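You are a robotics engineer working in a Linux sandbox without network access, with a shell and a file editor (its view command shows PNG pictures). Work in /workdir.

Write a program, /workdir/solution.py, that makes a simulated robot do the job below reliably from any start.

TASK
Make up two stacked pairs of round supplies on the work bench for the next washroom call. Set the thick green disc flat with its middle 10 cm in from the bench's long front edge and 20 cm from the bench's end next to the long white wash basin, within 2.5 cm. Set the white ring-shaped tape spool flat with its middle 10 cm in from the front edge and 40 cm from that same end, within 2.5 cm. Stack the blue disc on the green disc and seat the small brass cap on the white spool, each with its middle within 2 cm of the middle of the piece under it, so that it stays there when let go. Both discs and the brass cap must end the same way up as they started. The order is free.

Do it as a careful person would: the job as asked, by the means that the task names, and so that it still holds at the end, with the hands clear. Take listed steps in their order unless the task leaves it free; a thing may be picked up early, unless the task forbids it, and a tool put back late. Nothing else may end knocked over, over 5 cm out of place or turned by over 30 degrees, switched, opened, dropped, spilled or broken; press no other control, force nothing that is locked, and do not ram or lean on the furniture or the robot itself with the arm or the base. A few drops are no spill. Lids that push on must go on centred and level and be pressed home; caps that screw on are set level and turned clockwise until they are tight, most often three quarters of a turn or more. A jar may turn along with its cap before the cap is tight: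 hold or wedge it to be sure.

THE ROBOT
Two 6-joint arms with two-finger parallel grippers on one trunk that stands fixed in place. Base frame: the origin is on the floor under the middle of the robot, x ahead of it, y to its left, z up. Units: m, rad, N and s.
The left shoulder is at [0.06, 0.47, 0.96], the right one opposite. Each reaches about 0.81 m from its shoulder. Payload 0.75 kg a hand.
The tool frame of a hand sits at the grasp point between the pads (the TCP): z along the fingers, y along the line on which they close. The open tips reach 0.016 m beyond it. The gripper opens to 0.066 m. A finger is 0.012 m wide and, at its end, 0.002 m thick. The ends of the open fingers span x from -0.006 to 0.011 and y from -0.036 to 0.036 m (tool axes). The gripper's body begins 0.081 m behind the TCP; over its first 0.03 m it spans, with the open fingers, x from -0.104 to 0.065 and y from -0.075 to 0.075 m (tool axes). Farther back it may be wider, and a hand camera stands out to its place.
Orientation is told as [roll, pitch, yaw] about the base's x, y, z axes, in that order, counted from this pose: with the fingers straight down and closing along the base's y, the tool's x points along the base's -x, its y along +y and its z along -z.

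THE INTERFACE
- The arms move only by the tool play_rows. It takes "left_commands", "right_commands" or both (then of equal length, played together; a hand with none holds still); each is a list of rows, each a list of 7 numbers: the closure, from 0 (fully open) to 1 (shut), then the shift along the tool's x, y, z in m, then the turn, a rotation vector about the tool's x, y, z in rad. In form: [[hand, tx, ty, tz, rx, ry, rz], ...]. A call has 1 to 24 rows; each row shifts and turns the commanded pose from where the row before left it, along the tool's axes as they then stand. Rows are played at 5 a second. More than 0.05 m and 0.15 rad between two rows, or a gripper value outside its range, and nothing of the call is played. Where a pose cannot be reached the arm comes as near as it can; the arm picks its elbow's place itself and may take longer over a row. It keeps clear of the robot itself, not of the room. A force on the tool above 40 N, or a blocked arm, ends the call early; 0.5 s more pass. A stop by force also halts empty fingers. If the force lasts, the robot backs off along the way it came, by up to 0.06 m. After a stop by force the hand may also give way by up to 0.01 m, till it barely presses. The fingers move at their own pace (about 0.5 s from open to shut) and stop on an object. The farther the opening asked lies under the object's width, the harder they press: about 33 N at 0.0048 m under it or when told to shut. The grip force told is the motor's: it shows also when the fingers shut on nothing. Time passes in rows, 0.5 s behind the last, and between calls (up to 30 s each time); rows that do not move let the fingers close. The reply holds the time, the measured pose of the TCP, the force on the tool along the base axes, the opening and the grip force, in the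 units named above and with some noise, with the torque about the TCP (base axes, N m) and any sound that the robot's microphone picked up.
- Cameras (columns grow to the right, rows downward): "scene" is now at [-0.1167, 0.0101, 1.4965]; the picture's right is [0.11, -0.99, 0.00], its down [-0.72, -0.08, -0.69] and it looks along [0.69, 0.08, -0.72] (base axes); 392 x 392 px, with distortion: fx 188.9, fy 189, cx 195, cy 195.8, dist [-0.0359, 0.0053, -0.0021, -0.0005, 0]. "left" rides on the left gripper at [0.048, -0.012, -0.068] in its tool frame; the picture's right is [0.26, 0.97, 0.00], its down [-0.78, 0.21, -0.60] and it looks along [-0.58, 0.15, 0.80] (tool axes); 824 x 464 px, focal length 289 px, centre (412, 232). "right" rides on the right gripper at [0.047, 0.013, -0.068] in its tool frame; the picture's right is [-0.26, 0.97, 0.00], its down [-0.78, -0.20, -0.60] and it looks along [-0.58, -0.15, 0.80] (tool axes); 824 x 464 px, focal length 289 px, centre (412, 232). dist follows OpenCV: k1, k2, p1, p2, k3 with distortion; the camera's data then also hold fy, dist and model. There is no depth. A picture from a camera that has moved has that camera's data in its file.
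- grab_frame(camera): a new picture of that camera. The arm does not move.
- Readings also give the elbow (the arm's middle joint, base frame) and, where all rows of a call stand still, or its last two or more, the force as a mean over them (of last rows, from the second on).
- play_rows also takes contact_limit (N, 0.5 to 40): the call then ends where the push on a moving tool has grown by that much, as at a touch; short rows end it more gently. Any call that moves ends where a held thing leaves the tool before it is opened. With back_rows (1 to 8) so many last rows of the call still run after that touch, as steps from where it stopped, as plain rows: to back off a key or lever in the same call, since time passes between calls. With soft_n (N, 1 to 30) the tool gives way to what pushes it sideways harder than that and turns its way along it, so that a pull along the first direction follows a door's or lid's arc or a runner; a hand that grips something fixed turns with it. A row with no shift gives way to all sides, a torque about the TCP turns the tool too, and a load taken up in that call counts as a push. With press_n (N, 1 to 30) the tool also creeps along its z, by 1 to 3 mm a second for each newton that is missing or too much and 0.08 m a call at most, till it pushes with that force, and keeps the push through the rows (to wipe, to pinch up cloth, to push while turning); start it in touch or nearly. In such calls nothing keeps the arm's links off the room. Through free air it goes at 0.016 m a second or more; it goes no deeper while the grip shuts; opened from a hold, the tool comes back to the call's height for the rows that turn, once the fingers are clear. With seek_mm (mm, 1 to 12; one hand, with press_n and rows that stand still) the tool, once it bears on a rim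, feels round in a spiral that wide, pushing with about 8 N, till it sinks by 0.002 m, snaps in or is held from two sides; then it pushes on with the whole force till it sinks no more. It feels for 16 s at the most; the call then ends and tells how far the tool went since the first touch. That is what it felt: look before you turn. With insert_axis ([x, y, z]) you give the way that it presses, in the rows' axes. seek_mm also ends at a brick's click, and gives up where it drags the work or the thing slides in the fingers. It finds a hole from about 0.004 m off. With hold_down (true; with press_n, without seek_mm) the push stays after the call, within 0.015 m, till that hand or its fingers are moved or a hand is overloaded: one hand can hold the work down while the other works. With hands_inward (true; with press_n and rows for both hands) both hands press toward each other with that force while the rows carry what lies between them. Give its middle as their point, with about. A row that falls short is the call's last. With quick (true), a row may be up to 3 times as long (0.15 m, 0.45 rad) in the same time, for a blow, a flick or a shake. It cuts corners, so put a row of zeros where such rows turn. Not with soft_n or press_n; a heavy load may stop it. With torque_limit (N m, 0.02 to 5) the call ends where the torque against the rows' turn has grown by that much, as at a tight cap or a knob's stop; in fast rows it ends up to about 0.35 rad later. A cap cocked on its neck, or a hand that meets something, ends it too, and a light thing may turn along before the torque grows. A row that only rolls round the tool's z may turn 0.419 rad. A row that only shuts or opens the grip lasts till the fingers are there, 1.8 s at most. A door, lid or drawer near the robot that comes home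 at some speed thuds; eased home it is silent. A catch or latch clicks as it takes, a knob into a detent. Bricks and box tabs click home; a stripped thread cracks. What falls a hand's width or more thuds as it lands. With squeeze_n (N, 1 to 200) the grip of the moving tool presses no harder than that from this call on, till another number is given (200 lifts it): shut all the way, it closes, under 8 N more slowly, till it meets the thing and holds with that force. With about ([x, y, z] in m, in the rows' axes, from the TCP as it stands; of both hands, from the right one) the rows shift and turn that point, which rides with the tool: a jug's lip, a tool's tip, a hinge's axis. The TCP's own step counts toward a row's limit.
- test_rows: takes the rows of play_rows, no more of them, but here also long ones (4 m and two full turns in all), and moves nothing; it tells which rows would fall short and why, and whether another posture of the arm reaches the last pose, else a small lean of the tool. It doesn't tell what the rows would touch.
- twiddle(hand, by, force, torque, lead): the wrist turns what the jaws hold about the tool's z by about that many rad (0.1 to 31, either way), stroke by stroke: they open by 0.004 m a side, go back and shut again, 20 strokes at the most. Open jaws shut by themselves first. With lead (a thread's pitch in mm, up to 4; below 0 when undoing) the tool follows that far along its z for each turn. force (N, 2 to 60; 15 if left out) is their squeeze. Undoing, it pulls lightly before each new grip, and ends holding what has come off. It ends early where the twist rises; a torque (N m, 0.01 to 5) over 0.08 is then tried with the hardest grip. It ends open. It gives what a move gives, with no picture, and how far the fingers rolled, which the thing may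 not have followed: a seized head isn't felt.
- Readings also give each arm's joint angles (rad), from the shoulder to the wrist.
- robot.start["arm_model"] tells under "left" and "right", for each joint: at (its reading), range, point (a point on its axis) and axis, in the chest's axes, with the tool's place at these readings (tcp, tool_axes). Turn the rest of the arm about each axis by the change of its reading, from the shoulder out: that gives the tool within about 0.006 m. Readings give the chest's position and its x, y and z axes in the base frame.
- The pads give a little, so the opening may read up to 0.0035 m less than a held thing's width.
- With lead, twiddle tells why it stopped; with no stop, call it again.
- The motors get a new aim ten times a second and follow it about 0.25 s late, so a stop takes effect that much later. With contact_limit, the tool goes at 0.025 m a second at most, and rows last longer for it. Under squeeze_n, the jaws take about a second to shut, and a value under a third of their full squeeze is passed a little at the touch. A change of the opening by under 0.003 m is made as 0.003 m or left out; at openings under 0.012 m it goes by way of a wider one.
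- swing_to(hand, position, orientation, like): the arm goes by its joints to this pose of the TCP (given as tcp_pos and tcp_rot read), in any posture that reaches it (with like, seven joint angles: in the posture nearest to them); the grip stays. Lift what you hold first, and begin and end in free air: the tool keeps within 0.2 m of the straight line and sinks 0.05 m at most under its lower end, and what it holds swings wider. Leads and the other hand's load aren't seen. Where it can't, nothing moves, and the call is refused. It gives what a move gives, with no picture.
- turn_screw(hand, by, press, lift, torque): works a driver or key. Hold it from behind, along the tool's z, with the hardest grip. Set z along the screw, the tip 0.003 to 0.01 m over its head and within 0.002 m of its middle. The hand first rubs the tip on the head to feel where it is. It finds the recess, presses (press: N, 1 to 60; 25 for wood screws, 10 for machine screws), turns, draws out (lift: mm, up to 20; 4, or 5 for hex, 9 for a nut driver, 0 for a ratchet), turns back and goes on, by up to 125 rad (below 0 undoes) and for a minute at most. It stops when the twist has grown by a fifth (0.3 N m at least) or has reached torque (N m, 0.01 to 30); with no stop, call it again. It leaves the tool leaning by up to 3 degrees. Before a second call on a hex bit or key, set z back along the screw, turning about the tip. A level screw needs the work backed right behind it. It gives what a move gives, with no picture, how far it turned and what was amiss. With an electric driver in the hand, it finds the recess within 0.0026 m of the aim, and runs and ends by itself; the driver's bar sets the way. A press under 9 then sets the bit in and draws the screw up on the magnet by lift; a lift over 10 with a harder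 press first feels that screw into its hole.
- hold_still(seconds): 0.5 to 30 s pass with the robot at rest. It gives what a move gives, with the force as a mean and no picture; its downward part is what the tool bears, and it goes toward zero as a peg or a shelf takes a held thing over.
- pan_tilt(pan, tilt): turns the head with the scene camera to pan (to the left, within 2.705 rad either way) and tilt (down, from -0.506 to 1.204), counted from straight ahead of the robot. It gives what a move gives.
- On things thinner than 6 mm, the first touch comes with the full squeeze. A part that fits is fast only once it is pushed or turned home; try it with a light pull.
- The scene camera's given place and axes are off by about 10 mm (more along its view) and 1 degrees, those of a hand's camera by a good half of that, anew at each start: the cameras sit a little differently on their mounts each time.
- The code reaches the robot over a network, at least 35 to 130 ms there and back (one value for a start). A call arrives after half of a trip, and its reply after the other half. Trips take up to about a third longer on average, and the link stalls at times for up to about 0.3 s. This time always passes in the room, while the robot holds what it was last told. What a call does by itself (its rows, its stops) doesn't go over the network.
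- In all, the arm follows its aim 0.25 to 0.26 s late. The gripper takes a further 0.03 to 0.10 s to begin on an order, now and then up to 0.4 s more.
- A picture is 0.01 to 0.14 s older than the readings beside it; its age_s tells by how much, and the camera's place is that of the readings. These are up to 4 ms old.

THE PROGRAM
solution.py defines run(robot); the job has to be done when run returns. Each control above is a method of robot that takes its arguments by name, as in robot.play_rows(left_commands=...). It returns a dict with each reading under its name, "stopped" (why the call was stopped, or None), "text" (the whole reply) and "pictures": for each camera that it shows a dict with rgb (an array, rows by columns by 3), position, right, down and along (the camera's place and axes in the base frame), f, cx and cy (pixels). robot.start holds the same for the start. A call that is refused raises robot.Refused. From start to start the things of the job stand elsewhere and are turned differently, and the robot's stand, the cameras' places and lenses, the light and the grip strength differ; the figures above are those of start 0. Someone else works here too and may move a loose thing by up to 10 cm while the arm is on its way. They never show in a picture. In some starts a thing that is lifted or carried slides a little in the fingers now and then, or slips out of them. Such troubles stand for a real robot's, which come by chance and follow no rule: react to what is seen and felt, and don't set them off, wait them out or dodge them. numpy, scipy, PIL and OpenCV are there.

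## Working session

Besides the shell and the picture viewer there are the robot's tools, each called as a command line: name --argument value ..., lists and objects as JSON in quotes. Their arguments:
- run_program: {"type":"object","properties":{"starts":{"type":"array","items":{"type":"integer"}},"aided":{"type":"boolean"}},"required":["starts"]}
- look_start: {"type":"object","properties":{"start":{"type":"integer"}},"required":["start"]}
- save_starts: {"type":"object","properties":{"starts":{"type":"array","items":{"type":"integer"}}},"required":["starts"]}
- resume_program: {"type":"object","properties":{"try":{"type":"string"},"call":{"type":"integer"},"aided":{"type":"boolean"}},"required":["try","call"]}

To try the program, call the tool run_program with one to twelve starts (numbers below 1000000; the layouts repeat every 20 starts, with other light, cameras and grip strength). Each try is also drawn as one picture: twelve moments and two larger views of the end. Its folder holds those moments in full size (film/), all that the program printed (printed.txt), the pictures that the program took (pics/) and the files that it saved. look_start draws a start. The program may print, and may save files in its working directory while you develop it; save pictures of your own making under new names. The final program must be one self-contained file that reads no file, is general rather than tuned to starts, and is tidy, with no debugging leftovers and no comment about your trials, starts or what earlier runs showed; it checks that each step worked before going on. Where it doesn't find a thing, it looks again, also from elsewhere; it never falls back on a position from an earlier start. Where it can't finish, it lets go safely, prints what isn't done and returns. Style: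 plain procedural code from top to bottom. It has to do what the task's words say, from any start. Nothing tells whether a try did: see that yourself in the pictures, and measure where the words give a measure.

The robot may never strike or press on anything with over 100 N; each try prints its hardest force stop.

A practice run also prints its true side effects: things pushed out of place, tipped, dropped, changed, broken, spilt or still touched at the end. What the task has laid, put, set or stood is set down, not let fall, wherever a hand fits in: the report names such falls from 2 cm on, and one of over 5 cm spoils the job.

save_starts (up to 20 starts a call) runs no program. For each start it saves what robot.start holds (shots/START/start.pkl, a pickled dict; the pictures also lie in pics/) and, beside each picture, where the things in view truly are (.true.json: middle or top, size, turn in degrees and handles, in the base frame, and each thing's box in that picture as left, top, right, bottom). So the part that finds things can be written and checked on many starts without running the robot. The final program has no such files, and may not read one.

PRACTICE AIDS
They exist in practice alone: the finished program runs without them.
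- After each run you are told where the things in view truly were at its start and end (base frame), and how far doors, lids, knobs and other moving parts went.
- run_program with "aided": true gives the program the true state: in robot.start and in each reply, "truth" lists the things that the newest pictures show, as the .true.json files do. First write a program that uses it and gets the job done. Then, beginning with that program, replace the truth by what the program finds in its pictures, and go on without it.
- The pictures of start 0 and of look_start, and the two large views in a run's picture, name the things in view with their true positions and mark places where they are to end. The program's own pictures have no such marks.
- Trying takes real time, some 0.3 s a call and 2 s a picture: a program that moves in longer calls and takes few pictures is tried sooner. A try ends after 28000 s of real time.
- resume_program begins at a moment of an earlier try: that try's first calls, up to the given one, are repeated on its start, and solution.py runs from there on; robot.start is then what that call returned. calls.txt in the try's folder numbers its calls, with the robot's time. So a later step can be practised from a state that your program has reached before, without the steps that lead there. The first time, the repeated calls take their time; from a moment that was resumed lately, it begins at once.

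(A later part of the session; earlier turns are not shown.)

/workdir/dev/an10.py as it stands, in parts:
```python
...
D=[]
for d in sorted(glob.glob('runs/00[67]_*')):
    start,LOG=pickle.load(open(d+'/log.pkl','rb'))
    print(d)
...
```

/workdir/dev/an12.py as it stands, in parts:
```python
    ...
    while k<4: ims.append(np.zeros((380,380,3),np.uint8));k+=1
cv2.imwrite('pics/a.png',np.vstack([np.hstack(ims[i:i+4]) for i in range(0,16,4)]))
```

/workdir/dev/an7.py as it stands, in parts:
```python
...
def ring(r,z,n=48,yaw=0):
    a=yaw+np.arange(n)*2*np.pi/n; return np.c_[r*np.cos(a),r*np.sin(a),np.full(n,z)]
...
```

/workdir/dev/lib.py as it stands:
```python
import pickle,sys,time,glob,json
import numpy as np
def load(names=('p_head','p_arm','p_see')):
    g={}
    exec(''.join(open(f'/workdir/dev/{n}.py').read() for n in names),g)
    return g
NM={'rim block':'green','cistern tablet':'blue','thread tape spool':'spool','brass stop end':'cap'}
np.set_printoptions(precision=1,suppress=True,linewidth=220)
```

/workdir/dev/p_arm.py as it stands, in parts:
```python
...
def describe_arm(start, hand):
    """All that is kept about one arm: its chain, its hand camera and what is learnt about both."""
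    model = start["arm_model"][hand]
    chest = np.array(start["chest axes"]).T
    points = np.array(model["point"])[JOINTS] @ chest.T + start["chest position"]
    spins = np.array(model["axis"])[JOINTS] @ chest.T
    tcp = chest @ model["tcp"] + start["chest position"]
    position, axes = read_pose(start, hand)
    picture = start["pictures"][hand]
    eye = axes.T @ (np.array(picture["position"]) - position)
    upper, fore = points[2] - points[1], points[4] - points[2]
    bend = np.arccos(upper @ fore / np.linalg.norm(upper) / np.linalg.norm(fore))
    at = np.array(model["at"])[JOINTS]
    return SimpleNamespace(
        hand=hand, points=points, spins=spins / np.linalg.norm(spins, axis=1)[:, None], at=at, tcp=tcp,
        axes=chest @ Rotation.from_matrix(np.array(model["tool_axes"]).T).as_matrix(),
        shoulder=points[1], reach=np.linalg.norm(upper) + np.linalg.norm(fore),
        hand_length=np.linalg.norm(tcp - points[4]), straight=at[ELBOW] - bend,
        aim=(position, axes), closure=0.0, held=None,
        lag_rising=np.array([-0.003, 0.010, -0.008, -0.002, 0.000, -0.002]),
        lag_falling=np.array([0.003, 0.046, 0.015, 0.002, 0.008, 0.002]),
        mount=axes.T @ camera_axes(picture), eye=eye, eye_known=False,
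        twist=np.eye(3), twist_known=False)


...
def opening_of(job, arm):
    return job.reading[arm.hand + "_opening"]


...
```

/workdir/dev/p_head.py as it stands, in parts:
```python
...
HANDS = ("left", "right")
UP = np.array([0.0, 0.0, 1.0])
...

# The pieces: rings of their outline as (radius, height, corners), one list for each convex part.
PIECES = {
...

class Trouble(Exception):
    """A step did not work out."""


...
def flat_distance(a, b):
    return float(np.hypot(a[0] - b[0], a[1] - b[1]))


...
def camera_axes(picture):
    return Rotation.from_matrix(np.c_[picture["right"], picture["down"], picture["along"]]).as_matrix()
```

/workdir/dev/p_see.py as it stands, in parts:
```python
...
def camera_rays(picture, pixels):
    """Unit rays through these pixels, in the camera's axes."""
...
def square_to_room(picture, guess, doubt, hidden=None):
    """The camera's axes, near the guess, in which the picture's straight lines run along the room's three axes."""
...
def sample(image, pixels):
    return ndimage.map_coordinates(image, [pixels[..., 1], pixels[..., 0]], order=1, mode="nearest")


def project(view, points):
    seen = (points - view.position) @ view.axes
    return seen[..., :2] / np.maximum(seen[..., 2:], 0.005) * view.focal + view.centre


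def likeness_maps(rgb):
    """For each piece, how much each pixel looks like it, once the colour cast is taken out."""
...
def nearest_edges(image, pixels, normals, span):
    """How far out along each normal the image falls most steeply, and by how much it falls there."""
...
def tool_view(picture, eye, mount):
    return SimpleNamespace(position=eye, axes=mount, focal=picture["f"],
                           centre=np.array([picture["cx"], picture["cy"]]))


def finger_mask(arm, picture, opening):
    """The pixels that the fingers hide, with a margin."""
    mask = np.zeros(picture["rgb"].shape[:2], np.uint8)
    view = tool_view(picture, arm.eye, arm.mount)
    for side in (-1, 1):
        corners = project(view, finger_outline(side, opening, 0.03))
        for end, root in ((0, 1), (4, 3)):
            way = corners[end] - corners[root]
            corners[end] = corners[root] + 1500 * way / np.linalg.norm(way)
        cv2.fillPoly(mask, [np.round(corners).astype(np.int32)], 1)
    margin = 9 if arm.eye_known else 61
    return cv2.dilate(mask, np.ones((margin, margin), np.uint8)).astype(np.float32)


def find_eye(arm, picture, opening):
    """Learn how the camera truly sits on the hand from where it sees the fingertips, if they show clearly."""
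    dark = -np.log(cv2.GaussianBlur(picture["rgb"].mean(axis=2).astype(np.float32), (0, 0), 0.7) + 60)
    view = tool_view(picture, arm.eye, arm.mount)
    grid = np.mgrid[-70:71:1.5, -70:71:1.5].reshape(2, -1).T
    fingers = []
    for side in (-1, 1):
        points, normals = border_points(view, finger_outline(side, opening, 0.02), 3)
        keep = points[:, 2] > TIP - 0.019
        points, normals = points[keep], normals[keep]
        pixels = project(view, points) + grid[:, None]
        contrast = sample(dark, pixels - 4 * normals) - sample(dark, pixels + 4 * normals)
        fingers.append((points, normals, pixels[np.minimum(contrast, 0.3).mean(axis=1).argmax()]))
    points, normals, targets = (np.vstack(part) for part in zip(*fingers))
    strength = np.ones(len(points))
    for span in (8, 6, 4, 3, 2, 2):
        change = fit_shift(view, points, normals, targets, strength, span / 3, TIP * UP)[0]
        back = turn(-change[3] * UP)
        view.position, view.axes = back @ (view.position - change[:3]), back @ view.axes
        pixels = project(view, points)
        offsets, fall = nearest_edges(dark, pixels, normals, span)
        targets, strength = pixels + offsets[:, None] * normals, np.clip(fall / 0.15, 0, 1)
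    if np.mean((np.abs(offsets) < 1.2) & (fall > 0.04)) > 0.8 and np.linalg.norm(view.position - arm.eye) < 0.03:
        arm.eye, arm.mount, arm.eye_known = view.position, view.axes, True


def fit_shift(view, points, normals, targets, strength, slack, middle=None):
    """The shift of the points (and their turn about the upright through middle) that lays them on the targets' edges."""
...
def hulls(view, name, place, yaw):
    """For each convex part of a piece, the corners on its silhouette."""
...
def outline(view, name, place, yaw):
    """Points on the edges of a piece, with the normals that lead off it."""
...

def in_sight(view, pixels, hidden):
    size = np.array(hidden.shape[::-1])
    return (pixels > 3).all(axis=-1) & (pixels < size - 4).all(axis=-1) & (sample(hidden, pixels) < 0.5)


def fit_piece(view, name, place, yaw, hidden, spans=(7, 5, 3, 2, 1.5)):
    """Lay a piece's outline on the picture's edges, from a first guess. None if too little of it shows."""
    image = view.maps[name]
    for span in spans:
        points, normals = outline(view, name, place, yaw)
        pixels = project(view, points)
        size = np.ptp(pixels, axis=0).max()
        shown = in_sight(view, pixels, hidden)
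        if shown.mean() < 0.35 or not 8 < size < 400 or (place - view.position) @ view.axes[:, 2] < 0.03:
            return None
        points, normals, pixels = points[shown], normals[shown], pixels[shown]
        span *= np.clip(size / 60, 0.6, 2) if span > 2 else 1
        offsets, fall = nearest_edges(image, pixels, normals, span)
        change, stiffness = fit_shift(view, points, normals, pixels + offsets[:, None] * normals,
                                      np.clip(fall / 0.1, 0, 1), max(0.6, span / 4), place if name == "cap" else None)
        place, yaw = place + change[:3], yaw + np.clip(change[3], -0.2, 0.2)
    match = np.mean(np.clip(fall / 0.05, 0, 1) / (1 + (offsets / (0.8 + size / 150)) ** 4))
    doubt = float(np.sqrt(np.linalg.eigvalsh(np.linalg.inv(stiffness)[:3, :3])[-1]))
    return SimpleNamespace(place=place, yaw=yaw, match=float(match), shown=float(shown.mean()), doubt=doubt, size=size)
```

```bash
cd /workdir; python3 - <<'E'
s=open('dev/p_head.py').read()
a=s.index('# The pieces: rings');b=s.index('class Trouble')
s=s[:a]+'''# The pieces, upper ones first. width: where it is gripped; tip_gap: of the fingertips over its underside;
# parts: its outline, as rings (radius, height, corners) for each convex part; cuts: values of its likeness map
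# that set it off from the bench; bleed: how far its colour spreads past its edge, in pixels.
PIECES = {
    "cap": SimpleNamespace(
        label="brass cap", radius=0.013, height=0.019, width=0.020, tip_gap=0.009, hole=0, cuts=[0.2], bleed=0.0,
        parts=[[(0.0125, 0, 6), (0.0125, 0.0078, 6)], [(0.0096, 0.0078, 24), (0.0096, 0.018, 24)]]),
    "blue": SimpleNamespace(
        label="blue disc", radius=0.022, height=0.018, width=0.043, tip_gap=0.005, hole=0, cuts=[0.2], bleed=0.45,
        parts=[[(0.0197, 0, 32), (0.0216, 0.0019, 32), (0.0216, 0.0155, 32), (0.0193, 0.018, 32)]]),
    "spool": SimpleNamespace(
        label="white spool", radius=0.022, height=0.0145, width=0.043, tip_gap=0.0035, hole=0.0115,
        cuts=[0.65, 0.78, 0.9, 1.02], bleed=0.2, parts=[[(0.0216, 0.0115, 32), (0.0187, 0.0145, 32)]]),
    "green": SimpleNamespace(
        label="green disc", radius=0.026, height=0.022, width=0.051, tip_gap=0.006, hole=0, cuts=[0.13], bleed=0.45,
        parts=[[(0.0237, 0, 32), (0.0255, 0.0018, 32), (0.0255, 0.019, 32), (0.0227, 0.022, 32)]]),
}

# The stacks: lower piece, upper piece, and how far from the basin's end of the bench they are to stand.
STACKS = (("green", "blue", 0.20), ("spool", "cap", 0.40))
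FROM_FRONT = 0.10


'''+s[b:]
open('dev/p_head.py','w').write(s)

s=open('dev/p_arm.py').read()
s=s.replace('''        mount=axes.T @ camera_axes(picture), eye=eye, eye_known=False,
        twist=np.eye(3), twist_known=False)''','''        given_eye=eye, given_mount=mount, eye=eye, mount=mount, eye_match=0.0, twist=np.eye(3), twist_doubt=0.06)''')
s=s.replace('''    eye = axes.T @ (np.array(picture["position"]) - position)
''','''    eye, mount = axes.T @ (np.array(picture["position"]) - position), axes.T @ camera_axes(picture)
''')
open('dev/p_arm.py','w').write(s)

s=open('dev/p_see.py').read()
s=s.replace("margin = 9 if arm.eye_known else 61","margin = 9 if arm.eye_match else 61")
s=s.replace('''    if np.mean((np.abs(offsets) < 1.2) & (fall > 0.04)) > 0.8 and np.linalg.norm(view.position - arm.eye) < 0.03:
        arm.eye, arm.mount, arm.eye_known = view.position, view.axes, True''','''    match = np.mean((np.abs(offsets) < 1.2) & (fall > 0.04))
    if match > max(0.88, arm.eye_match) and np.linalg.norm(view.position - arm.given_eye) < 0.03:
        arm.eye, arm.mount, arm.eye_match = view.position, view.axes, match''')
a=s.index('def fit_piece')
s=s[:a]+'''def fit_piece(view, name, place, yaw):
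    """Lay a piece's outline on the picture's edges, from a first guess. None if it does not lie on them."""
    piece, image = PIECES[name], view.maps[name]
    for span in (12, 9, 7, 5, 3, 2, 1.5, 1.5):
        points, normals = outline(view, name, place, yaw)
        pixels = project(view, points)
        size = np.ptp(pixels, axis=0).max()
        shown = in_sight(view, pixels)
        if shown.mean() < 0.3 or not 8 < size < 400 or (place - view.position) @ view.axes[:, 2] < 0.03:
            return None
        points, normals, pixels = points[shown], normals[shown], pixels[shown]
        span *= np.clip(size / 60, 0.5, 2) if span > 2 else 1
        offsets, fall = nearest_edges(image, pixels, normals, span)
        offsets -= piece.bleed
        change, stiffness = fit_shift(view, points, normals, pixels + offsets[:, None] * normals,
                                      np.clip(fall / 0.1, 0, 1), max(0.6, span / 4), place if name == "cap" else None)
        place, yaw = place + change[:3], yaw + np.clip(change[3], -0.2, 0.2)
    inside, outside = (sample(image, pixels + way * normals) for way in (-2, 3))
    match = np.mean(np.clip(fall / 0.05, 0, 1) / (1 + (offsets / (0.8 + size / 150)) ** 4) * (inside > piece.cuts[0]))
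    if match < 0.7 or np.median(inside - outside) < 0.15:
        return None
    distance = np.linalg.norm(place - view.position)
    doubt = np.sqrt(np.linalg.eigvalsh(np.linalg.inv(stiffness)[:3, :3])[-1]) + 0.01 * distance
    return SimpleNamespace(place=place, yaw=yaw, score=match * shown.mean() ** 0.3, doubt=doubt, distance=distance)


def blob_places(view, name):
    """Where a piece would have to be to make each patch of its colour."""
    piece = PIECES[name]
    for cut in piece.cuts:
        patches = ((view.maps[name] > cut) & (view.hidden < 0.5)).astype(np.uint8)
        for contour in cv2.findContours(patches, cv2.RETR_LIST, cv2.CHAIN_APPROX_NONE)[0]:
            hull = cv2.convexHull(contour)
            moments = cv2.moments(hull)
            if moments["m00"] < 60 or cv2.contourArea(contour) < 0.6 * moments["m00"]:
                continue
            ray = camera_rays(view.picture, [moments["m10"] / moments["m00"], moments["m01"] / moments["m00"]])[0]
            solid_angle = (moments["m00"] + len(contour) / 2) * ray[2] ** 3 / view.focal ** 2
            ray = view.axes @ ray
            heights = [ring[1] for part in piece.parts for ring in part]
            face = np.pi * piece.width ** 2 / 4 * -ray[2] + piece.width * np.ptp(heights) * np.hypot(*ray[:2])
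            if ray[2] < -0.15:
                yield view.position + ray * np.sqrt(face / solid_angle) - UP * (min(heights) + max(heights)) / 2


def on_the_bench(job, place, slack):
    """Whether a piece might stand here, as far as the bench is known."""
    low, high = (0.7, 1.0) if job.level is None else (job.level, job.level + PIECES["green"].height)
    if job.corner is not None:
        along, inward = bench_axes(job) @ (place - job.corner)
        if min(along, inward) < -slack or inward > 0.3 + slack:
            return False
    return low - slack < place[2] < high + slack and 0.4 < place[0] < 0.85


def find_piece(job, view, name, expected):
    """The best fit for a piece, tried where it is expected and on the patches of its colour."""
    tried, fits = [], []
    for guess in [*expected, *blob_places(view, name)]:
        distance = np.linalg.norm(guess - view.position)
        fresh = all(np.linalg.norm(guess - other) > 0.03 * distance for other in tried)
        if name == view.held:
            likely = np.linalg.norm(guess - view.tcp) < 0.04
        else:
            likely = on_the_bench(job, guess, 0.01 + 0.15 * distance)
        if fresh and likely:
            tried.append(guess)
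            fits += [fit_piece(view, name, guess, yaw) for yaw in ((0, 0.52) if name == "cap" else (0,))]
    fits = [fit for fit in fits if fit and (name == view.held or on_the_bench(job, fit.place, 0.008 + 2 * fit.doubt))]
    return max(fits, key=lambda fit: fit.score, default=None)


def settle(job, view, name, fit, places):
    """Move a fit along the line of sight toward the level that the piece rests on, as far as that is surer."""
    levels = [job.level + PIECES[other].height for other, place in places.items()
              if PIECES[other].width > PIECES[name].width and flat_distance(place, fit.place) < PIECES[other].radius]
    level = min([job.level] + levels, key=lambda height: abs(height - fit.place[2]))
    ray = (fit.place - view.position) / fit.distance
    share = fit.doubt ** 2 / (fit.doubt ** 2 + (0.004 / ray[2]) ** 2)
    fit.place = fit.place + share * ray * (level - fit.place[2]) / ray[2]
    fit.doubt = fit.doubt * np.sqrt(1 - share) + 0.01 * fit.distance


def take_view(job, arm):
    """A new picture from a hand's camera, with the true pose of that camera and of the tool."""
    picture = job.robot.grab_frame(camera=arm.hand)["pictures"][arm.hand]
    axes = camera_axes(picture) @ arm.given_mount.T
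    tcp = np.array(picture["position"]) - axes @ arm.given_eye
    if arm.eye_match < 0.98 and arm.closure == 0:
        find_eye(arm, picture, opening_of(job, arm))
    hidden = finger_mask(arm, picture, opening_of(job, arm))
    true_axes = square_to_room(picture, arm.twist @ axes @ arm.mount, arm.twist_doubt, hidden) @ arm.mount.T
    arm.twist, arm.twist_doubt = true_axes @ axes.T, 0.02
    view = tool_view(picture, tcp + true_axes @ arm.eye, true_axes @ arm.mount)
    view.picture, view.hidden, view.maps = picture, hidden, likeness_maps(picture["rgb"])
    view.tcp, view.tool, view.held = tcp, true_axes, arm.held
    return view


def look(job, arm):
    """Take a view and find the pieces in it. Their known places give way to sharper or clearly different ones."""
    view = take_view(job, arm)
    view.found = {}
    for name in sorted(PIECES, key=lambda name: name != arm.held):
        expected = [job.last_seen[name]] if name in job.last_seen else []
        fit = find_piece(job, view, name, [view.tcp + view.tool @ arm.held_at] if name == arm.held else expected)
        if fit:
            view.found[name] = fit
            for hull in hulls(view, name, fit.place, fit.yaw):
                corners = np.round(project(view, hull)).astype(np.int32)
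                cv2.fillPoly(view.hidden, [corners], 1)
                cv2.polylines(view.hidden, [corners], True, 1, 7)
    standing = {name: fit for name, fit in view.found.items() if name != arm.held}
    if job.level is None:
        heights = [fit.place[2] for name, fit in standing.items() if name != "cap"]
        if not ("green" in standing or "blue" in standing):
            return view
        job.level = float(np.median(heights))
    for name, fit in reversed(standing.items()):
        settle(job, view, name, fit, job.places)
        if (name not in job.places or fit.doubt < 1.5 * job.doubts[name]
                or flat_distance(fit.place, job.places[name]) > 0.004 + 2.5 * fit.doubt):
            job.places[name], job.last_seen[name], job.doubts[name] = fit.place, fit.place, fit.doubt
    return view


# ---------------------------------------------------------------- the bench in the picture

def bench_axes(job):
    """The ways along the bench's front edge, away from the basin, and inward from that edge."""
    return np.array([job.along, np.cross(job.along, UP)])


def find_edge(view, start, outward, stretch):
    """Sweep the stretch from a start on the bench's top outward: where it first lies along an edge, or None."""
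    steps = np.arange(0, 0.45, 0.001)
    pixels = project(view, start + steps[:, None, None] * outward + np.linspace(0, 1, 60)[:, None] * stretch)
    image = np.log(cv2.GaussianBlur(view.picture["rgb"].astype(np.float32), (0, 0), 0.8) + 20)
    colours = np.stack([sample(channel, pixels) for channel in cv2.split(image)], axis=-1)
    shown = in_sight(view, pixels)
    strengths = []
    for near, far, both in zip(colours, colours[4:], shown[:-4] & shown[4:]):
        if both.sum() < 15:
            break
        strengths.append(np.percentile(np.abs(far - near)[both].max(axis=1), 40))
    for index, strength in enumerate(strengths[:-4]):
        if strength > 0.09 and strength >= max(strengths[index:index + 4]):
            return start + steps[index + 2] * outward + stretch / 2
    return None
'''
s=s.replace('''def in_sight(view, pixels, hidden):
    size = np.array(hidden.shape[::-1])
    return (pixels > 3).all(axis=-1) & (pixels < size - 4).all(axis=-1) & (sample(hidden, pixels) < 0.5)''','''def in_sight(view, pixels):
    size = np.array(view.hidden.shape[::-1])
    return (pixels > 3).all(axis=-1) & (pixels < size - 4).all(axis=-1) & (sample(view.hidden, pixels) < 0.5)''')
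open('dev/p_see.py','w').write(s)
E
cat > dev/an16.py <<'E'
import sys; sys.path.insert(0,'dev')
from lib import *
src=''.join(open(f'dev/{n}.py').read() for n in('p_head','p_arm','p_see')).replace("    for index, strength in enumerate(strengths[:-4]):","    DBG.append(strengths)\n    for index, strength in enumerate(strengths[:-4]):")
DBG=[];exec(src)
class Rb:
    def grab_frame(s,camera): return {'pictures':{camera:s.p}}
import matplotlib; matplotlib.use('Agg'); import matplotlib.pyplot as plt
fig,ax=plt.subplots(2,1,figsize=(14,10))
for d in sorted(glob.glob('runs/00[67]_*')):
    start,LOG=pickle.load(open(d+'/log.pkl','rb'))
    print(d)
    job=SimpleNamespace(robot=Rb(),reading=start,level=None,corner=None,places={},last_seen={},doubts={})
    arms={h:describe_arm(start,h) for h in HANDS}
    LL=[L for L in LOG if L['tag']=='survey'];LL=LL[3:]+LL[:3]+[L for L in LOG if L['tag'][:3] in('hov','low')]
    for L in LL:
        job.reading=L['r'];job.robot.p=L['p'];t=time.time()
        view=look(job,arms[L['h']]);t=time.time()-t
        T={NM[t['name']]:np.r_[t['centre'][:2],.86] for t in L['truth'] if t['name'] in NM}
        s=''
        for n in PIECES:
            if n in view.found: f=view.found[n]; s+=' |%s %s %.2f d%.0f'%(n[0],np.round((f.place-T[n])*1e3).astype(int) if n in T else f.place*1e3,f.score,f.doubt*1e3)
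            elif n in T:
                px=project(view,outline(view,n,T[n],0)[0]); sh=in_sight(view,px).mean()
                if sh>.5: s+=' |%s MISS %.2f'%(n,sh)
        if L['tag']=='survey' and job.level:
            P=np.array(list(job.places.values()))
            y=np.clip(view.position[1],P[:,1].min(),P[:,1].max()-.15) 
            e=find_edge(view,np.array([P[:,0].min(),y,job.level]),np.array([-1.,0,0]),np.array([0,.15,0]))
            s+=' front '+('None' if e is None else '%.0f'%(e[0]*1e3));ax[0].plot(P[:,0].min()-.002-np.arange(len(DBG[-1]))*.001,DBG[-1],lw=.6)
            if L['h']=='right':
                e=find_edge(view,np.array([.512,P[:,1].min(),job.level]),np.array([0,-1.,0]),np.array([.1,0,0]))
                s+=' end '+('None' if e is None else '%.0f'%(e[1]*1e3))
                if e is not None: ax[1].plot(P[:,1].min()-.002-np.arange(len(DBG[-1]))*.001-e[1],DBG[-1],lw=.6)
        print('  ',L['h'][0],L['tag'][:3],'%.1fs'%t,'%.0f'%(job.level*1e3),s)
ax[0].set_xlim(.46,.6);ax[1].set_xlim(-.04,.12);ax[0].set_ylim(0,.6);ax[1].set_ylim(0,.6);plt.savefig('pics/a.png')
E
python3 dev/an16.py
```

```text
Traceback (most recent call last):
  File "/workdir/dev/an16.py", line 7, in <module>
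    import matplotlib; matplotlib.use('Agg'); import matplotlib.pyplot as plt
    ^^^^^^^^^^^^^^^^^
ModuleNotFoundError: No module named 'matplotlib'
```

```bash
cd /workdir; python3 - <<'E'
s=open('dev/an16.py').read()
s=s.replace("import matplotlib; matplotlib.use('Agg'); import matplotlib.pyplot as plt\nfig,ax=plt.subplots(2,1,figsize=(14,10))","""class Ax:
    def __init__(s,lo,hi): s.im=np.full((500,1400,3),255,np.uint8);s.lo=lo;s.hi=hi;[cv2.line(s.im,(0,499-int(v/.6*500)),(1400,499-int(v/.6*500)),(180,180,180),1) for v in (.05,.1,.2,.3)]
    def plot(s,x,y,lw=0): cv2.polylines(s.im,[np.c_[(x-s.lo)/(s.hi-s.lo)*1400,499-np.array(y)/.6*500].astype(np.int32)],False,tuple(int(c) for c in np.random.randint(0,200,3)),1,cv2.LINE_AA)
ax=[Ax(.46,.6),Ax(-.04,.12)]""")
s=s[:s.index("ax[0].set_xlim")]+"cv2.imwrite('pics/a.png',np.vstack([a.im for a in ax]))\n"
open('dev/an16.py','w').write(s)
E
python3 dev/an16.py
```

```text
runs/006_start1
   l sur 1.8s 862  |c [3 3 2] 0.99 d9 |b [5 6 2] 0.99 d11 |s [4 2 2] 0.98 d9 |g [4 6 2] 0.97 d13 front 508
   l sur 1.1s 862  |c [5 3 1] 0.91 d9 |b [4 6 3] 1.00 d9 |s [5 2 2] 0.98 d9 |g [3 7 3] 0.90 d11 front 509
   l sur 0.9s 862  |c [0 3 2] 0.98 d8 |s [2 1 2] 0.97 d7 front 506
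   r sur 1.1s 862  |c [ 1 -6  0] 0.95 d14 |b [ 0 -4  2] 1.00 d10 |g [-1 -2  3] 0.98 d9 front 505 end -310
   r sur 1.3s 862  |c [ 2 -6  0] 0.96 d12 |b [ 1 -3  2] 1.00 d8 |s [ 2 -9  1] 0.99 d13 |g [-1  0  3] 0.96 d9 front 502 end -307
   r sur 0.9s 862  |g [-2 -3  2] 0.98 d8 front 504 end -311
   r hov 0.7s 862  |c [  88 -664    5] 0.57 d9 |b [ 4 -1 -1] 0.91 d5 |g [ 1 -5  0] 0.97 d4
   r low 0.7s 862  |g [ 2 -2  0] 0.82 d4
   r hov 1.2s 862  |c [ 2 -7 -1] 0.91 d11 |b [ 3 -2 -2] 0.93 d3 |s [  2 -14  -1] 0.99 d15 |g [ 1 -1 -1] 0.98 d4
   r low 0.8s 862  |c [ 2 -9 -2] 0.75 d11 |b [ 4 -2 -3] 0.98 d2 |g [ 4 -1 -4] 0.90 d4
   l hov 1.0s 862  |c [2 2 2] 0.96 d4 |b [ 6  3 -1] 0.87 d9 |s [3 0 2] 0.79 d4
   l low 0.7s 862  |c [2 1 2] 0.96 d3
   l hov 0.7s 862  |c [1 3 2] 0.92 d6 |s [3 0 1] 0.96 d4
   l low 0.6s 862  |c [0 3 2] 0.84 d6 |s [3 0 1] 0.96 d3
runs/006_start2
   l sur 1.9s 859  |c [ 3 -1 -1] 0.93 d9 |b [ 3 -4 -1] 0.97 d12 |s [2 0 1] 0.97 d8 |g [  7 -10  -3] 0.94 d16 front 502
   l sur 1.1s 859  |c [ 2  2 -1] 0.98 d8 |b [ 2  1 -1] 0.98 d9 |s [1 2 1] 0.98 d8 |g [ 5 -3 -3] 1.00 d13 front None
   l sur 0.8s 859  |c [ 2 -1  0] 0.87 d9 |s [1 0 1] 0.98 d7 front 506
   r sur 1.1s 859  |c [ 3  0 -2] 0.94 d11 |b [ 2 -1  1] 0.98 d7 |s [ 2 -2 -1] 0.95 d13 |g [ 0 -1  3] 0.96 d9 front None end -360
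   r sur 0.7s 859  |c [ 4 -2 -1] 0.95 d9 |b [ 3 -1  1] 0.98 d7 |s [ 3 -3  0] 0.98 d10 |g [ 2 -2  2] 0.94 d10 front None end -361
   r sur 0.4s 859  |b [3 0 2] 0.98 d6 |g [1 1 4] 0.96 d8 front 504 end -359
   r hov 0.4s 859  |g [3 0 2] 0.94 d3
   r low 0.6s 859  |g [ 4 -1  1] 0.94 d2
   r hov 0.5s 859  |b [2 0 2] 0.97 d3 |g [-1  2  4] 0.80 d7
   r low 0.7s 859  |b [3 0 1] 0.97 d2 |g [3 0 0] 0.77 d6
   l hov 1.3s 859  |c [1 1 4] 0.96 d4 |s [2 0 4] 0.99 d4
   l low 1.3s 859  |c [1 1 5] 0.96 d2 |s [3 1 3] 0.73 d4
   l hov 1.1s 859  |c [3 3 3] 0.96 d4 |s [3 1 3] 0.98 d3
   l low 1.3s 859  |c [3 4 4] 0.99 d3 |s [3 1 3] 0.97 d2
runs/007_start11
   l sur 1.1s 868  |c [ 1 -3  6] 0.88 d9 |b [-1 -1  8] 0.94 d11 |s [ 0 -4  8] 0.98 d8 |g [ 3 -3  5] 0.98 d11 front 505
   l sur 0.6s 868  |c [-1 -5  8] 0.91 d9 |b [-2 -3  9] 0.99 d9 |s [-1 -6  8] 1.00 d9 |g [ 1 -2  6] 0.96 d9 front 500
   l sur 0.3s 868  |c [-1 -2  7] 0.87 d7 |s [ 0 -4  7] 0.81 d7 front 500
   r sur 0.5s 868  |c [-2 -5  5] 0.98 d15 |b [-6 -6  8] 0.73 d12 |s [ -4 -11   7] 0.94 d16 |g [0 1 6] 0.97 d8 front 498 end -258
   r sur 0.4s 868  |c [1 0 5] 0.98 d12 |b [-4  0  9] 0.99 d10 |s [ 0 -5  7] 1.00 d13 |g [2 5 6] 0.95 d7 front 501 end -252
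   r sur 0.3s 868  |g [ 1 -2  4] 0.91 d6 front 499 end -265
   r hov 0.4s 868  |g [3 4 1] 0.98 d4
   r low 0.3s 868  |g [2 4 1] 0.98 d3
   l hov 0.4s 868  |c [ 1 -3  7] 0.94 d4 |s [ 2 -4  4] 0.98 d4
   l low 0.4s 868  |c [ 1 -3  6] 0.90 d3 |s [ 2 -5  5] 0.97 d3
   l hov 0.4s 868  |c [3 1 7] 0.96 d4 |s [ 4 -2  6] 0.97 d3
   l low 0.4s 868  |c [2 1 6] 0.84 d3 |s [ 3 -2  5] 0.95 d2
runs/007_start16
   l sur 0.9s 859  |c [ 3  4 -1] 0.99 d9 |b [ 4  4 -1] 0.98 d9 |s [3 3 0] 0.96 d8 |g [ 6  1 -3] 0.97 d13 front 503
   l sur 0.5s 859  |c [ 6  5 -2] 0.95 d8 |b [5 6 0] 0.98 d8 |s [4 4 0] 0.97 d8 |g [ 6  5 -2] 0.94 d10 front 509
   l sur 0.4s 859  |b [ 5  1 -3] 0.94 d9 |s [3 4 0] 0.99 d7 front 508
   r sur 0.5s 859  |c [ 2  3 -1] 0.91 d12 |b [2 2 0] 0.99 d9 |s [ 2  3 -1] 1.00 d13 |g [2 2 2] 0.97 d8 front 502 end None
   r sur 0.5s 859  |c [ 4  4 -1] 0.94 d10 |b [3 2 2] 0.99 d7 |s [3 3 0] 1.00 d10 |g [3 2 2] 0.95 d8 front 504 end -308
   r sur 0.4s 859  |b [4 3 1] 0.80 d10 |g [3 2 3] 0.98 d6 front 504 end None
   r hov 0.4s 859  |b [4 4 1] 0.77 d7 |g [3 3 2] 0.98 d3
   r low 0.6s 859  |g [3 3 2] 0.97 d2
   r hov 0.4s 859  |b [2 3 2] 0.99 d3
   r low 0.6s 859  |b [2 3 1] 0.97 d2
   l hov 0.7s 859  |c [3 3 1] 0.92 d4 |b [4 3 0] 0.83 d7 |s [4 2 1] 0.98 d4
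   l low 0.8s 859  |c [2 3 2] 0.92 d3 |b [4 4 0] 0.71 d9 |s [4 2 1] 0.96 d3
   l hov 0.6s 859  |c [2 3 1] 0.94 d5 |b [4 2 0] 0.81 d8 |s [3 2 1] 0.98 d4
   l low 0.5s 859  |c [2 4 1] 0.87 d4 |s [3 2 1] 0.98 d3
runs/007_start3
   l sur 1.0s 862  |c [4 0 0] 0.96 d8 |b [1 3 3] 0.97 d9 |s [ 3 -1  2] 1.00 d8 |g [4 2 1] 0.98 d13 front 507
   l sur 0.6s 862  |c [ 4 -1  1] 0.90 d8 |b [1 1 4] 0.99 d8 |s [ 4 -2  2] 0.98 d10 |g [4 2 2] 0.87 d11 front 508
   l sur 0.5s 862  |c [2 1 1] 0.99 d7 |s [ 3 -1  1] 0.99 d7 front 506
   r sur 0.9s 862  |c [-3 -9  1] 0.98 d14 |b [-3 -7  1] 1.00 d11 |g [-4 -4  2] 0.98 d9 front None end -262
   r sur 1.0s 862  |c [ 3 -5  2] 0.99 d11 |b [ 2 -5  3] 1.00 d9 |g [ 2 -3  3] 0.99 d9 front None end -261
   r sur 0.5s 862  |g [ 3 -3  4] 0.99 d8 front None end -266
   r hov 0.6s 862  |g [ 4 -1  2] 0.94 d3
   r low 0.4s 862  |g [ 4 -1  1] 0.97 d2
   l hov 0.7s 862  |c [ 1 -1  2] 0.95 d4 |s [ 3 -2  0] 0.98 d4
   l low 0.4s 862  |c [1 1 2] 0.88 d4
   l hov 0.6s 862  |c [2 3 1] 1.00 d6 |s [ 3 -1  1] 0.98 d3
   l low 0.3s 862  |s [ 3 -2  0] 0.95 d2
runs/007_start4
   l sur 1.4s 863  |c [5 0 3] 0.95 d9 |b [4 4 4] 0.98 d10 |s [ 5 -1  3] 0.99 d9 |g [7 1 1] 0.98 d11 front 505
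   l sur 0.7s 863  |c [ 6 -1  3] 0.96 d10 |b [4 1 5] 0.99 d9 |s [ 5 -2  3] 1.00 d10 |g [7 1 2] 0.95 d9 front 510
   l sur 0.6s 863  |c [2 0 2] 0.97 d8 |b [1 7 4] 0.72 d11 |s [ 3 -1  2] 1.00 d7 front 507
   r sur 0.8s 863  |c [-3  8  3] 0.83 d16 |b [-4  5  5] 0.99 d11 |g [-3  5  5] 0.99 d7 front 501 end -256
   r sur 0.5s 863  |c [-4  4  3] 0.99 d13 |b [-5  4  5] 0.99 d9 |g [-3  5  5] 0.98 d7 front 497 end -254
   r sur 0.5s 863  |g [0 3 4] 0.87 d7 front 504 end -256
   r hov 0.5s 863  |g [2 4 6] 0.99 d4
   r low 0.6s 863  |c [  60 -676    7] 0.60 d10 |g [1 4 6] 0.97 d3
   l hov 0.5s 863  |c [ 1 -3  2] 0.88 d4 |b [ 1 -4 -1] 0.86 d9 |s [ 4 -4  0] 0.98 d4
   l low 0.4s 863  |c [ 0 -3  2] 0.95 d3 |s [ 5 -3 -1] 0.80 d3
   l hov 0.4s 863  |c [0 0 2] 0.95 d5 |s [ 2 -3  0] 0.97 d4
   l low 0.5s 863  |c [1 0 2] 0.97 d4 |s [ 3 -3  0] 0.97 d3
runs/007_start5
   l sur 1.1s 865  |c [4 4 4] 0.95 d9 |b [3 6 5] 0.98 d9 |s [3 3 5] 0.97 d8 |g [2 7 6] 0.97 d13 front 506
   l sur 0.6s 865  |c [4 3 6] 0.92 d8 |b [5 5 6] 0.98 d7 |s [4 3 6] 0.98 d8 |g [4 7 7] 0.98 d11 front 504
   l sur 0.7s 865  |c [1 4 4] 0.87 d8 |b [3 4 3] 0.96 d9 |s [1 2 4] 0.99 d7 |g [-2 11  6] 0.80 d15 front 505
   r sur 0.6s 865  |c [0 3 4] 0.97 d12 |b [0 3 6] 1.00 d9 |s [-1  0  5] 1.00 d14 |g [-2  4  7] 1.00 d10 front 500 end -303
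   r sur 0.4s 865  |c [0 6 5] 0.96 d10 |b [0 7 6] 0.98 d7 |s [0 5 5] 1.00 d11 |g [-2  8  8] 0.99 d9 front 500 end -299
   r sur 0.2s 865  |c [ 1 -3  4] 0.76 d15 |b [2 1 4] 0.94 d9 |g [-2  1  6] 0.99 d9 front 501 end -305
   r hov 0.3s 865  |g [-2  9  5] 0.88 d3
   r low 0.2s 865  |g [-2  9  4] 0.95 d2
   r hov 0.3s 865  |b [-2  8  3] 0.98 d3 |g [-1  9  0] 0.87 d6
   r low 0.3s 865  |b [-1  8  2] 0.97 d2 |g [-6 11  3] 0.70 d7
   l hov 0.6s 865  |c [2 0 3] 0.93 d4 |b [3 1 2] 0.96 d5 |s [ 3 -1  3] 0.98 d4
   l low 0.7s 865  |c [2 0 4] 0.91 d3 |b [7 0 1] 0.89 d5 |s [ 1 -1  3] 0.98 d3
   l hov 0.5s 865  |c [2 2 4] 0.96 d4 |s [3 0 3] 0.97 d3
   l low 0.6s 865  |c [2 2 3] 0.99 d3 |s [3 0 2] 0.97 d3
runs/007_start6
   l sur 0.9s 870  |c [-2 -6 10] 0.93 d8 |b [-1 -5 10] 0.99 d8 |s [-1 -7 10] 0.99 d8 |g [ 0 -3  9] 0.99 d13 front 499
   l sur 0.6s 870  |c [-2 -9  8] 0.85 d9 |b [-3 -9  9] 0.99 d7 |s [ -4 -11   9] 0.98 d9 |g [-5 -4 10] 0.87 d11 front 501
   l sur 0.6s 870  |c [-2 -5  9] 0.95 d7 |b [ 0 -1 11] 0.75 d8 |s [-1 -6  8] 0.99 d7 front 499
   r sur 0.6s 870  |c [-11 -26   8] 0.88 d14 |b [ -7 -15   4] 0.99 d11 |s [-11 -28   6] 0.97 d15 |g [-12  -7   5] 0.98 d9 front None end -262
   r sur 0.8s 870  |c [  0 -17   7] 0.90 d12 |b [  2 -12   5] 0.98 d9 |s [  0 -19   6] 1.00 d12 |g [-2 -3  8] 0.98 d8 front None end -256
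   r sur 0.2s 870  |g [-5 -8  4] 0.99 d8 front 496 end -268
   r hov 0.3s 870  |g [ 4 -3  0] 0.88 d3
   r low 0.3s 870  |green MISS 0.70
   l hov 0.4s 870  |c [ 1 -4  8] 0.94 d4 |b [ 3 -3  6] 0.96 d5 |s [ 2 -5  7] 0.99 d4
   l low 0.7s 870  |c [ 1 -4  8] 0.97 d3 |b [ 3 -3  6] 0.86 d4 |s [ 2 -5  6] 0.98 d3
   l hov 0.7s 870  |c [ 2 -1  8] 0.97 d4 |b [ 2 -1  6] 0.86 d6 |s [ 2 -3  7] 0.99 d4
   l low 0.8s 870  |c [ 2 -1  7] 0.98 d3 |s [ 3 -3  6] 0.98 d3
runs/007_start8
   l sur 1.6s 866  |c [3 0 5] 0.95 d9 |b [1 2 7] 0.90 d11 |s [ 3 -1  6] 0.97 d8 |g [3 2 6] 0.99 d13 front 507
   l sur 0.7s 866  |c [ 0 -1  7] 0.98 d8 |b [-1  1  7] 1.00 d9 |s [ 1 -2  6] 0.98 d8 |g [1 2 6] 0.94 d11 front 506
   l sur 0.5s 866  |s [1 0 4] 1.00 d7 front 505
   r sur 0.8s 866  |c [ 0 -6  4] 0.96 d12 |b [-2 -5  6] 0.99 d11 |s [ -1 -10   4] 1.00 d14 |g [-1 -2  6] 0.98 d9 front 500 end -309
   r sur 0.5s 866  |c [ 1 -6  4] 0.95 d10 |b [-3 -4  6] 0.99 d9 |s [ 0 -8  4] 1.00 d11 |g [-1  0  6] 0.99 d9 front 501 end -305
   r sur 0.4s 866  |c [ 0 -9  3] 0.92 d13 |g [-2 -3  5] 0.98 d8 front None end -310
   r hov 0.6s 866  |b [ 3 -4  2] 0.87 d7 |g [ 3 -1  2] 0.98 d3
   r low 0.6s 866  |b [ 4 -4  2] 0.75 d8 |g [ 4 -1  2] 0.98 d2
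   l hov 0.5s 866  |c [ 1 -2  5] 0.87 d4 |b [0 1 3] 0.86 d8 |s [ 2 -3  4] 0.98 d4
   l low 0.9s 866  |c [ 1 -2  4] 0.93 d3 |b [ 1 -1  3] 0.86 d8 |s [ 3 -4  2] 0.79 d4
   l hov 0.7s 866  |c [2 1 5] 0.99 d5 |s [ 3 -2  4] 0.98 d4
   l low 0.9s 866  |c [1 1 4] 0.98 d4 |s [ 3 -2  3] 0.97 d3
runs/007_start9
   l sur 1.4s 868  |c [ 0 -1  7] 0.93 d8 |b [-1  2  9] 0.82 d11 |s [ 0 -2  8] 0.98 d8 |g [2 2 6] 0.97 d12 front 500
   l sur 1.0s 868  |c [ 0 -3  6] 0.92 d8 |b [-4  0 10] 0.99 d9 |s [-1 -4  7] 0.99 d8 |g [0 0 7] 0.97 d10 front 499
   l sur 0.9s 868  |c [-2 -1  6] 0.93 d7 |s [-1 -2  6] 0.97 d7 front 503
   r sur 1.1s 868  |c [-9 -6  6] 0.96 d13 |b [-15  -6   8] 0.99 d11 |s [-10  -9   6] 1.00 d14 |g [-9  1  6] 0.96 d9 front 491 end -257
   r sur 1.1s 868  |c [0 0 7] 0.98 d11 |b [-3  0 10] 0.98 d10 |s [-1 -2  8] 0.99 d12 |g [-1  4  9] 0.96 d8 front 504 end -254
   r sur 0.8s 868  |g [-4 -1  7] 0.79 d9 front 502 end -263
   r hov 0.9s 868  |c [  95 -584   29] 0.62 d7 |g [2 3 5] 0.98 d4
   r low 0.6s 868  |g [2 3 4] 0.96 d3
   l hov 0.7s 868  |c [ 0 -2  6] 0.95 d4 |s [ 2 -4  4] 0.98 d4
   l low 1.0s 868  |c [ 3 -1  5] 0.91 d3 |s [ 2 -4  5] 0.96 d3
   l hov 0.8s 868  |c [1 1 5] 0.98 d5 |s [ 2 -3  5] 0.98 d4
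   l low 0.8s 868  |c [0 2 5] 0.88 d4 |s [ 2 -3  3] 0.97 d3
```

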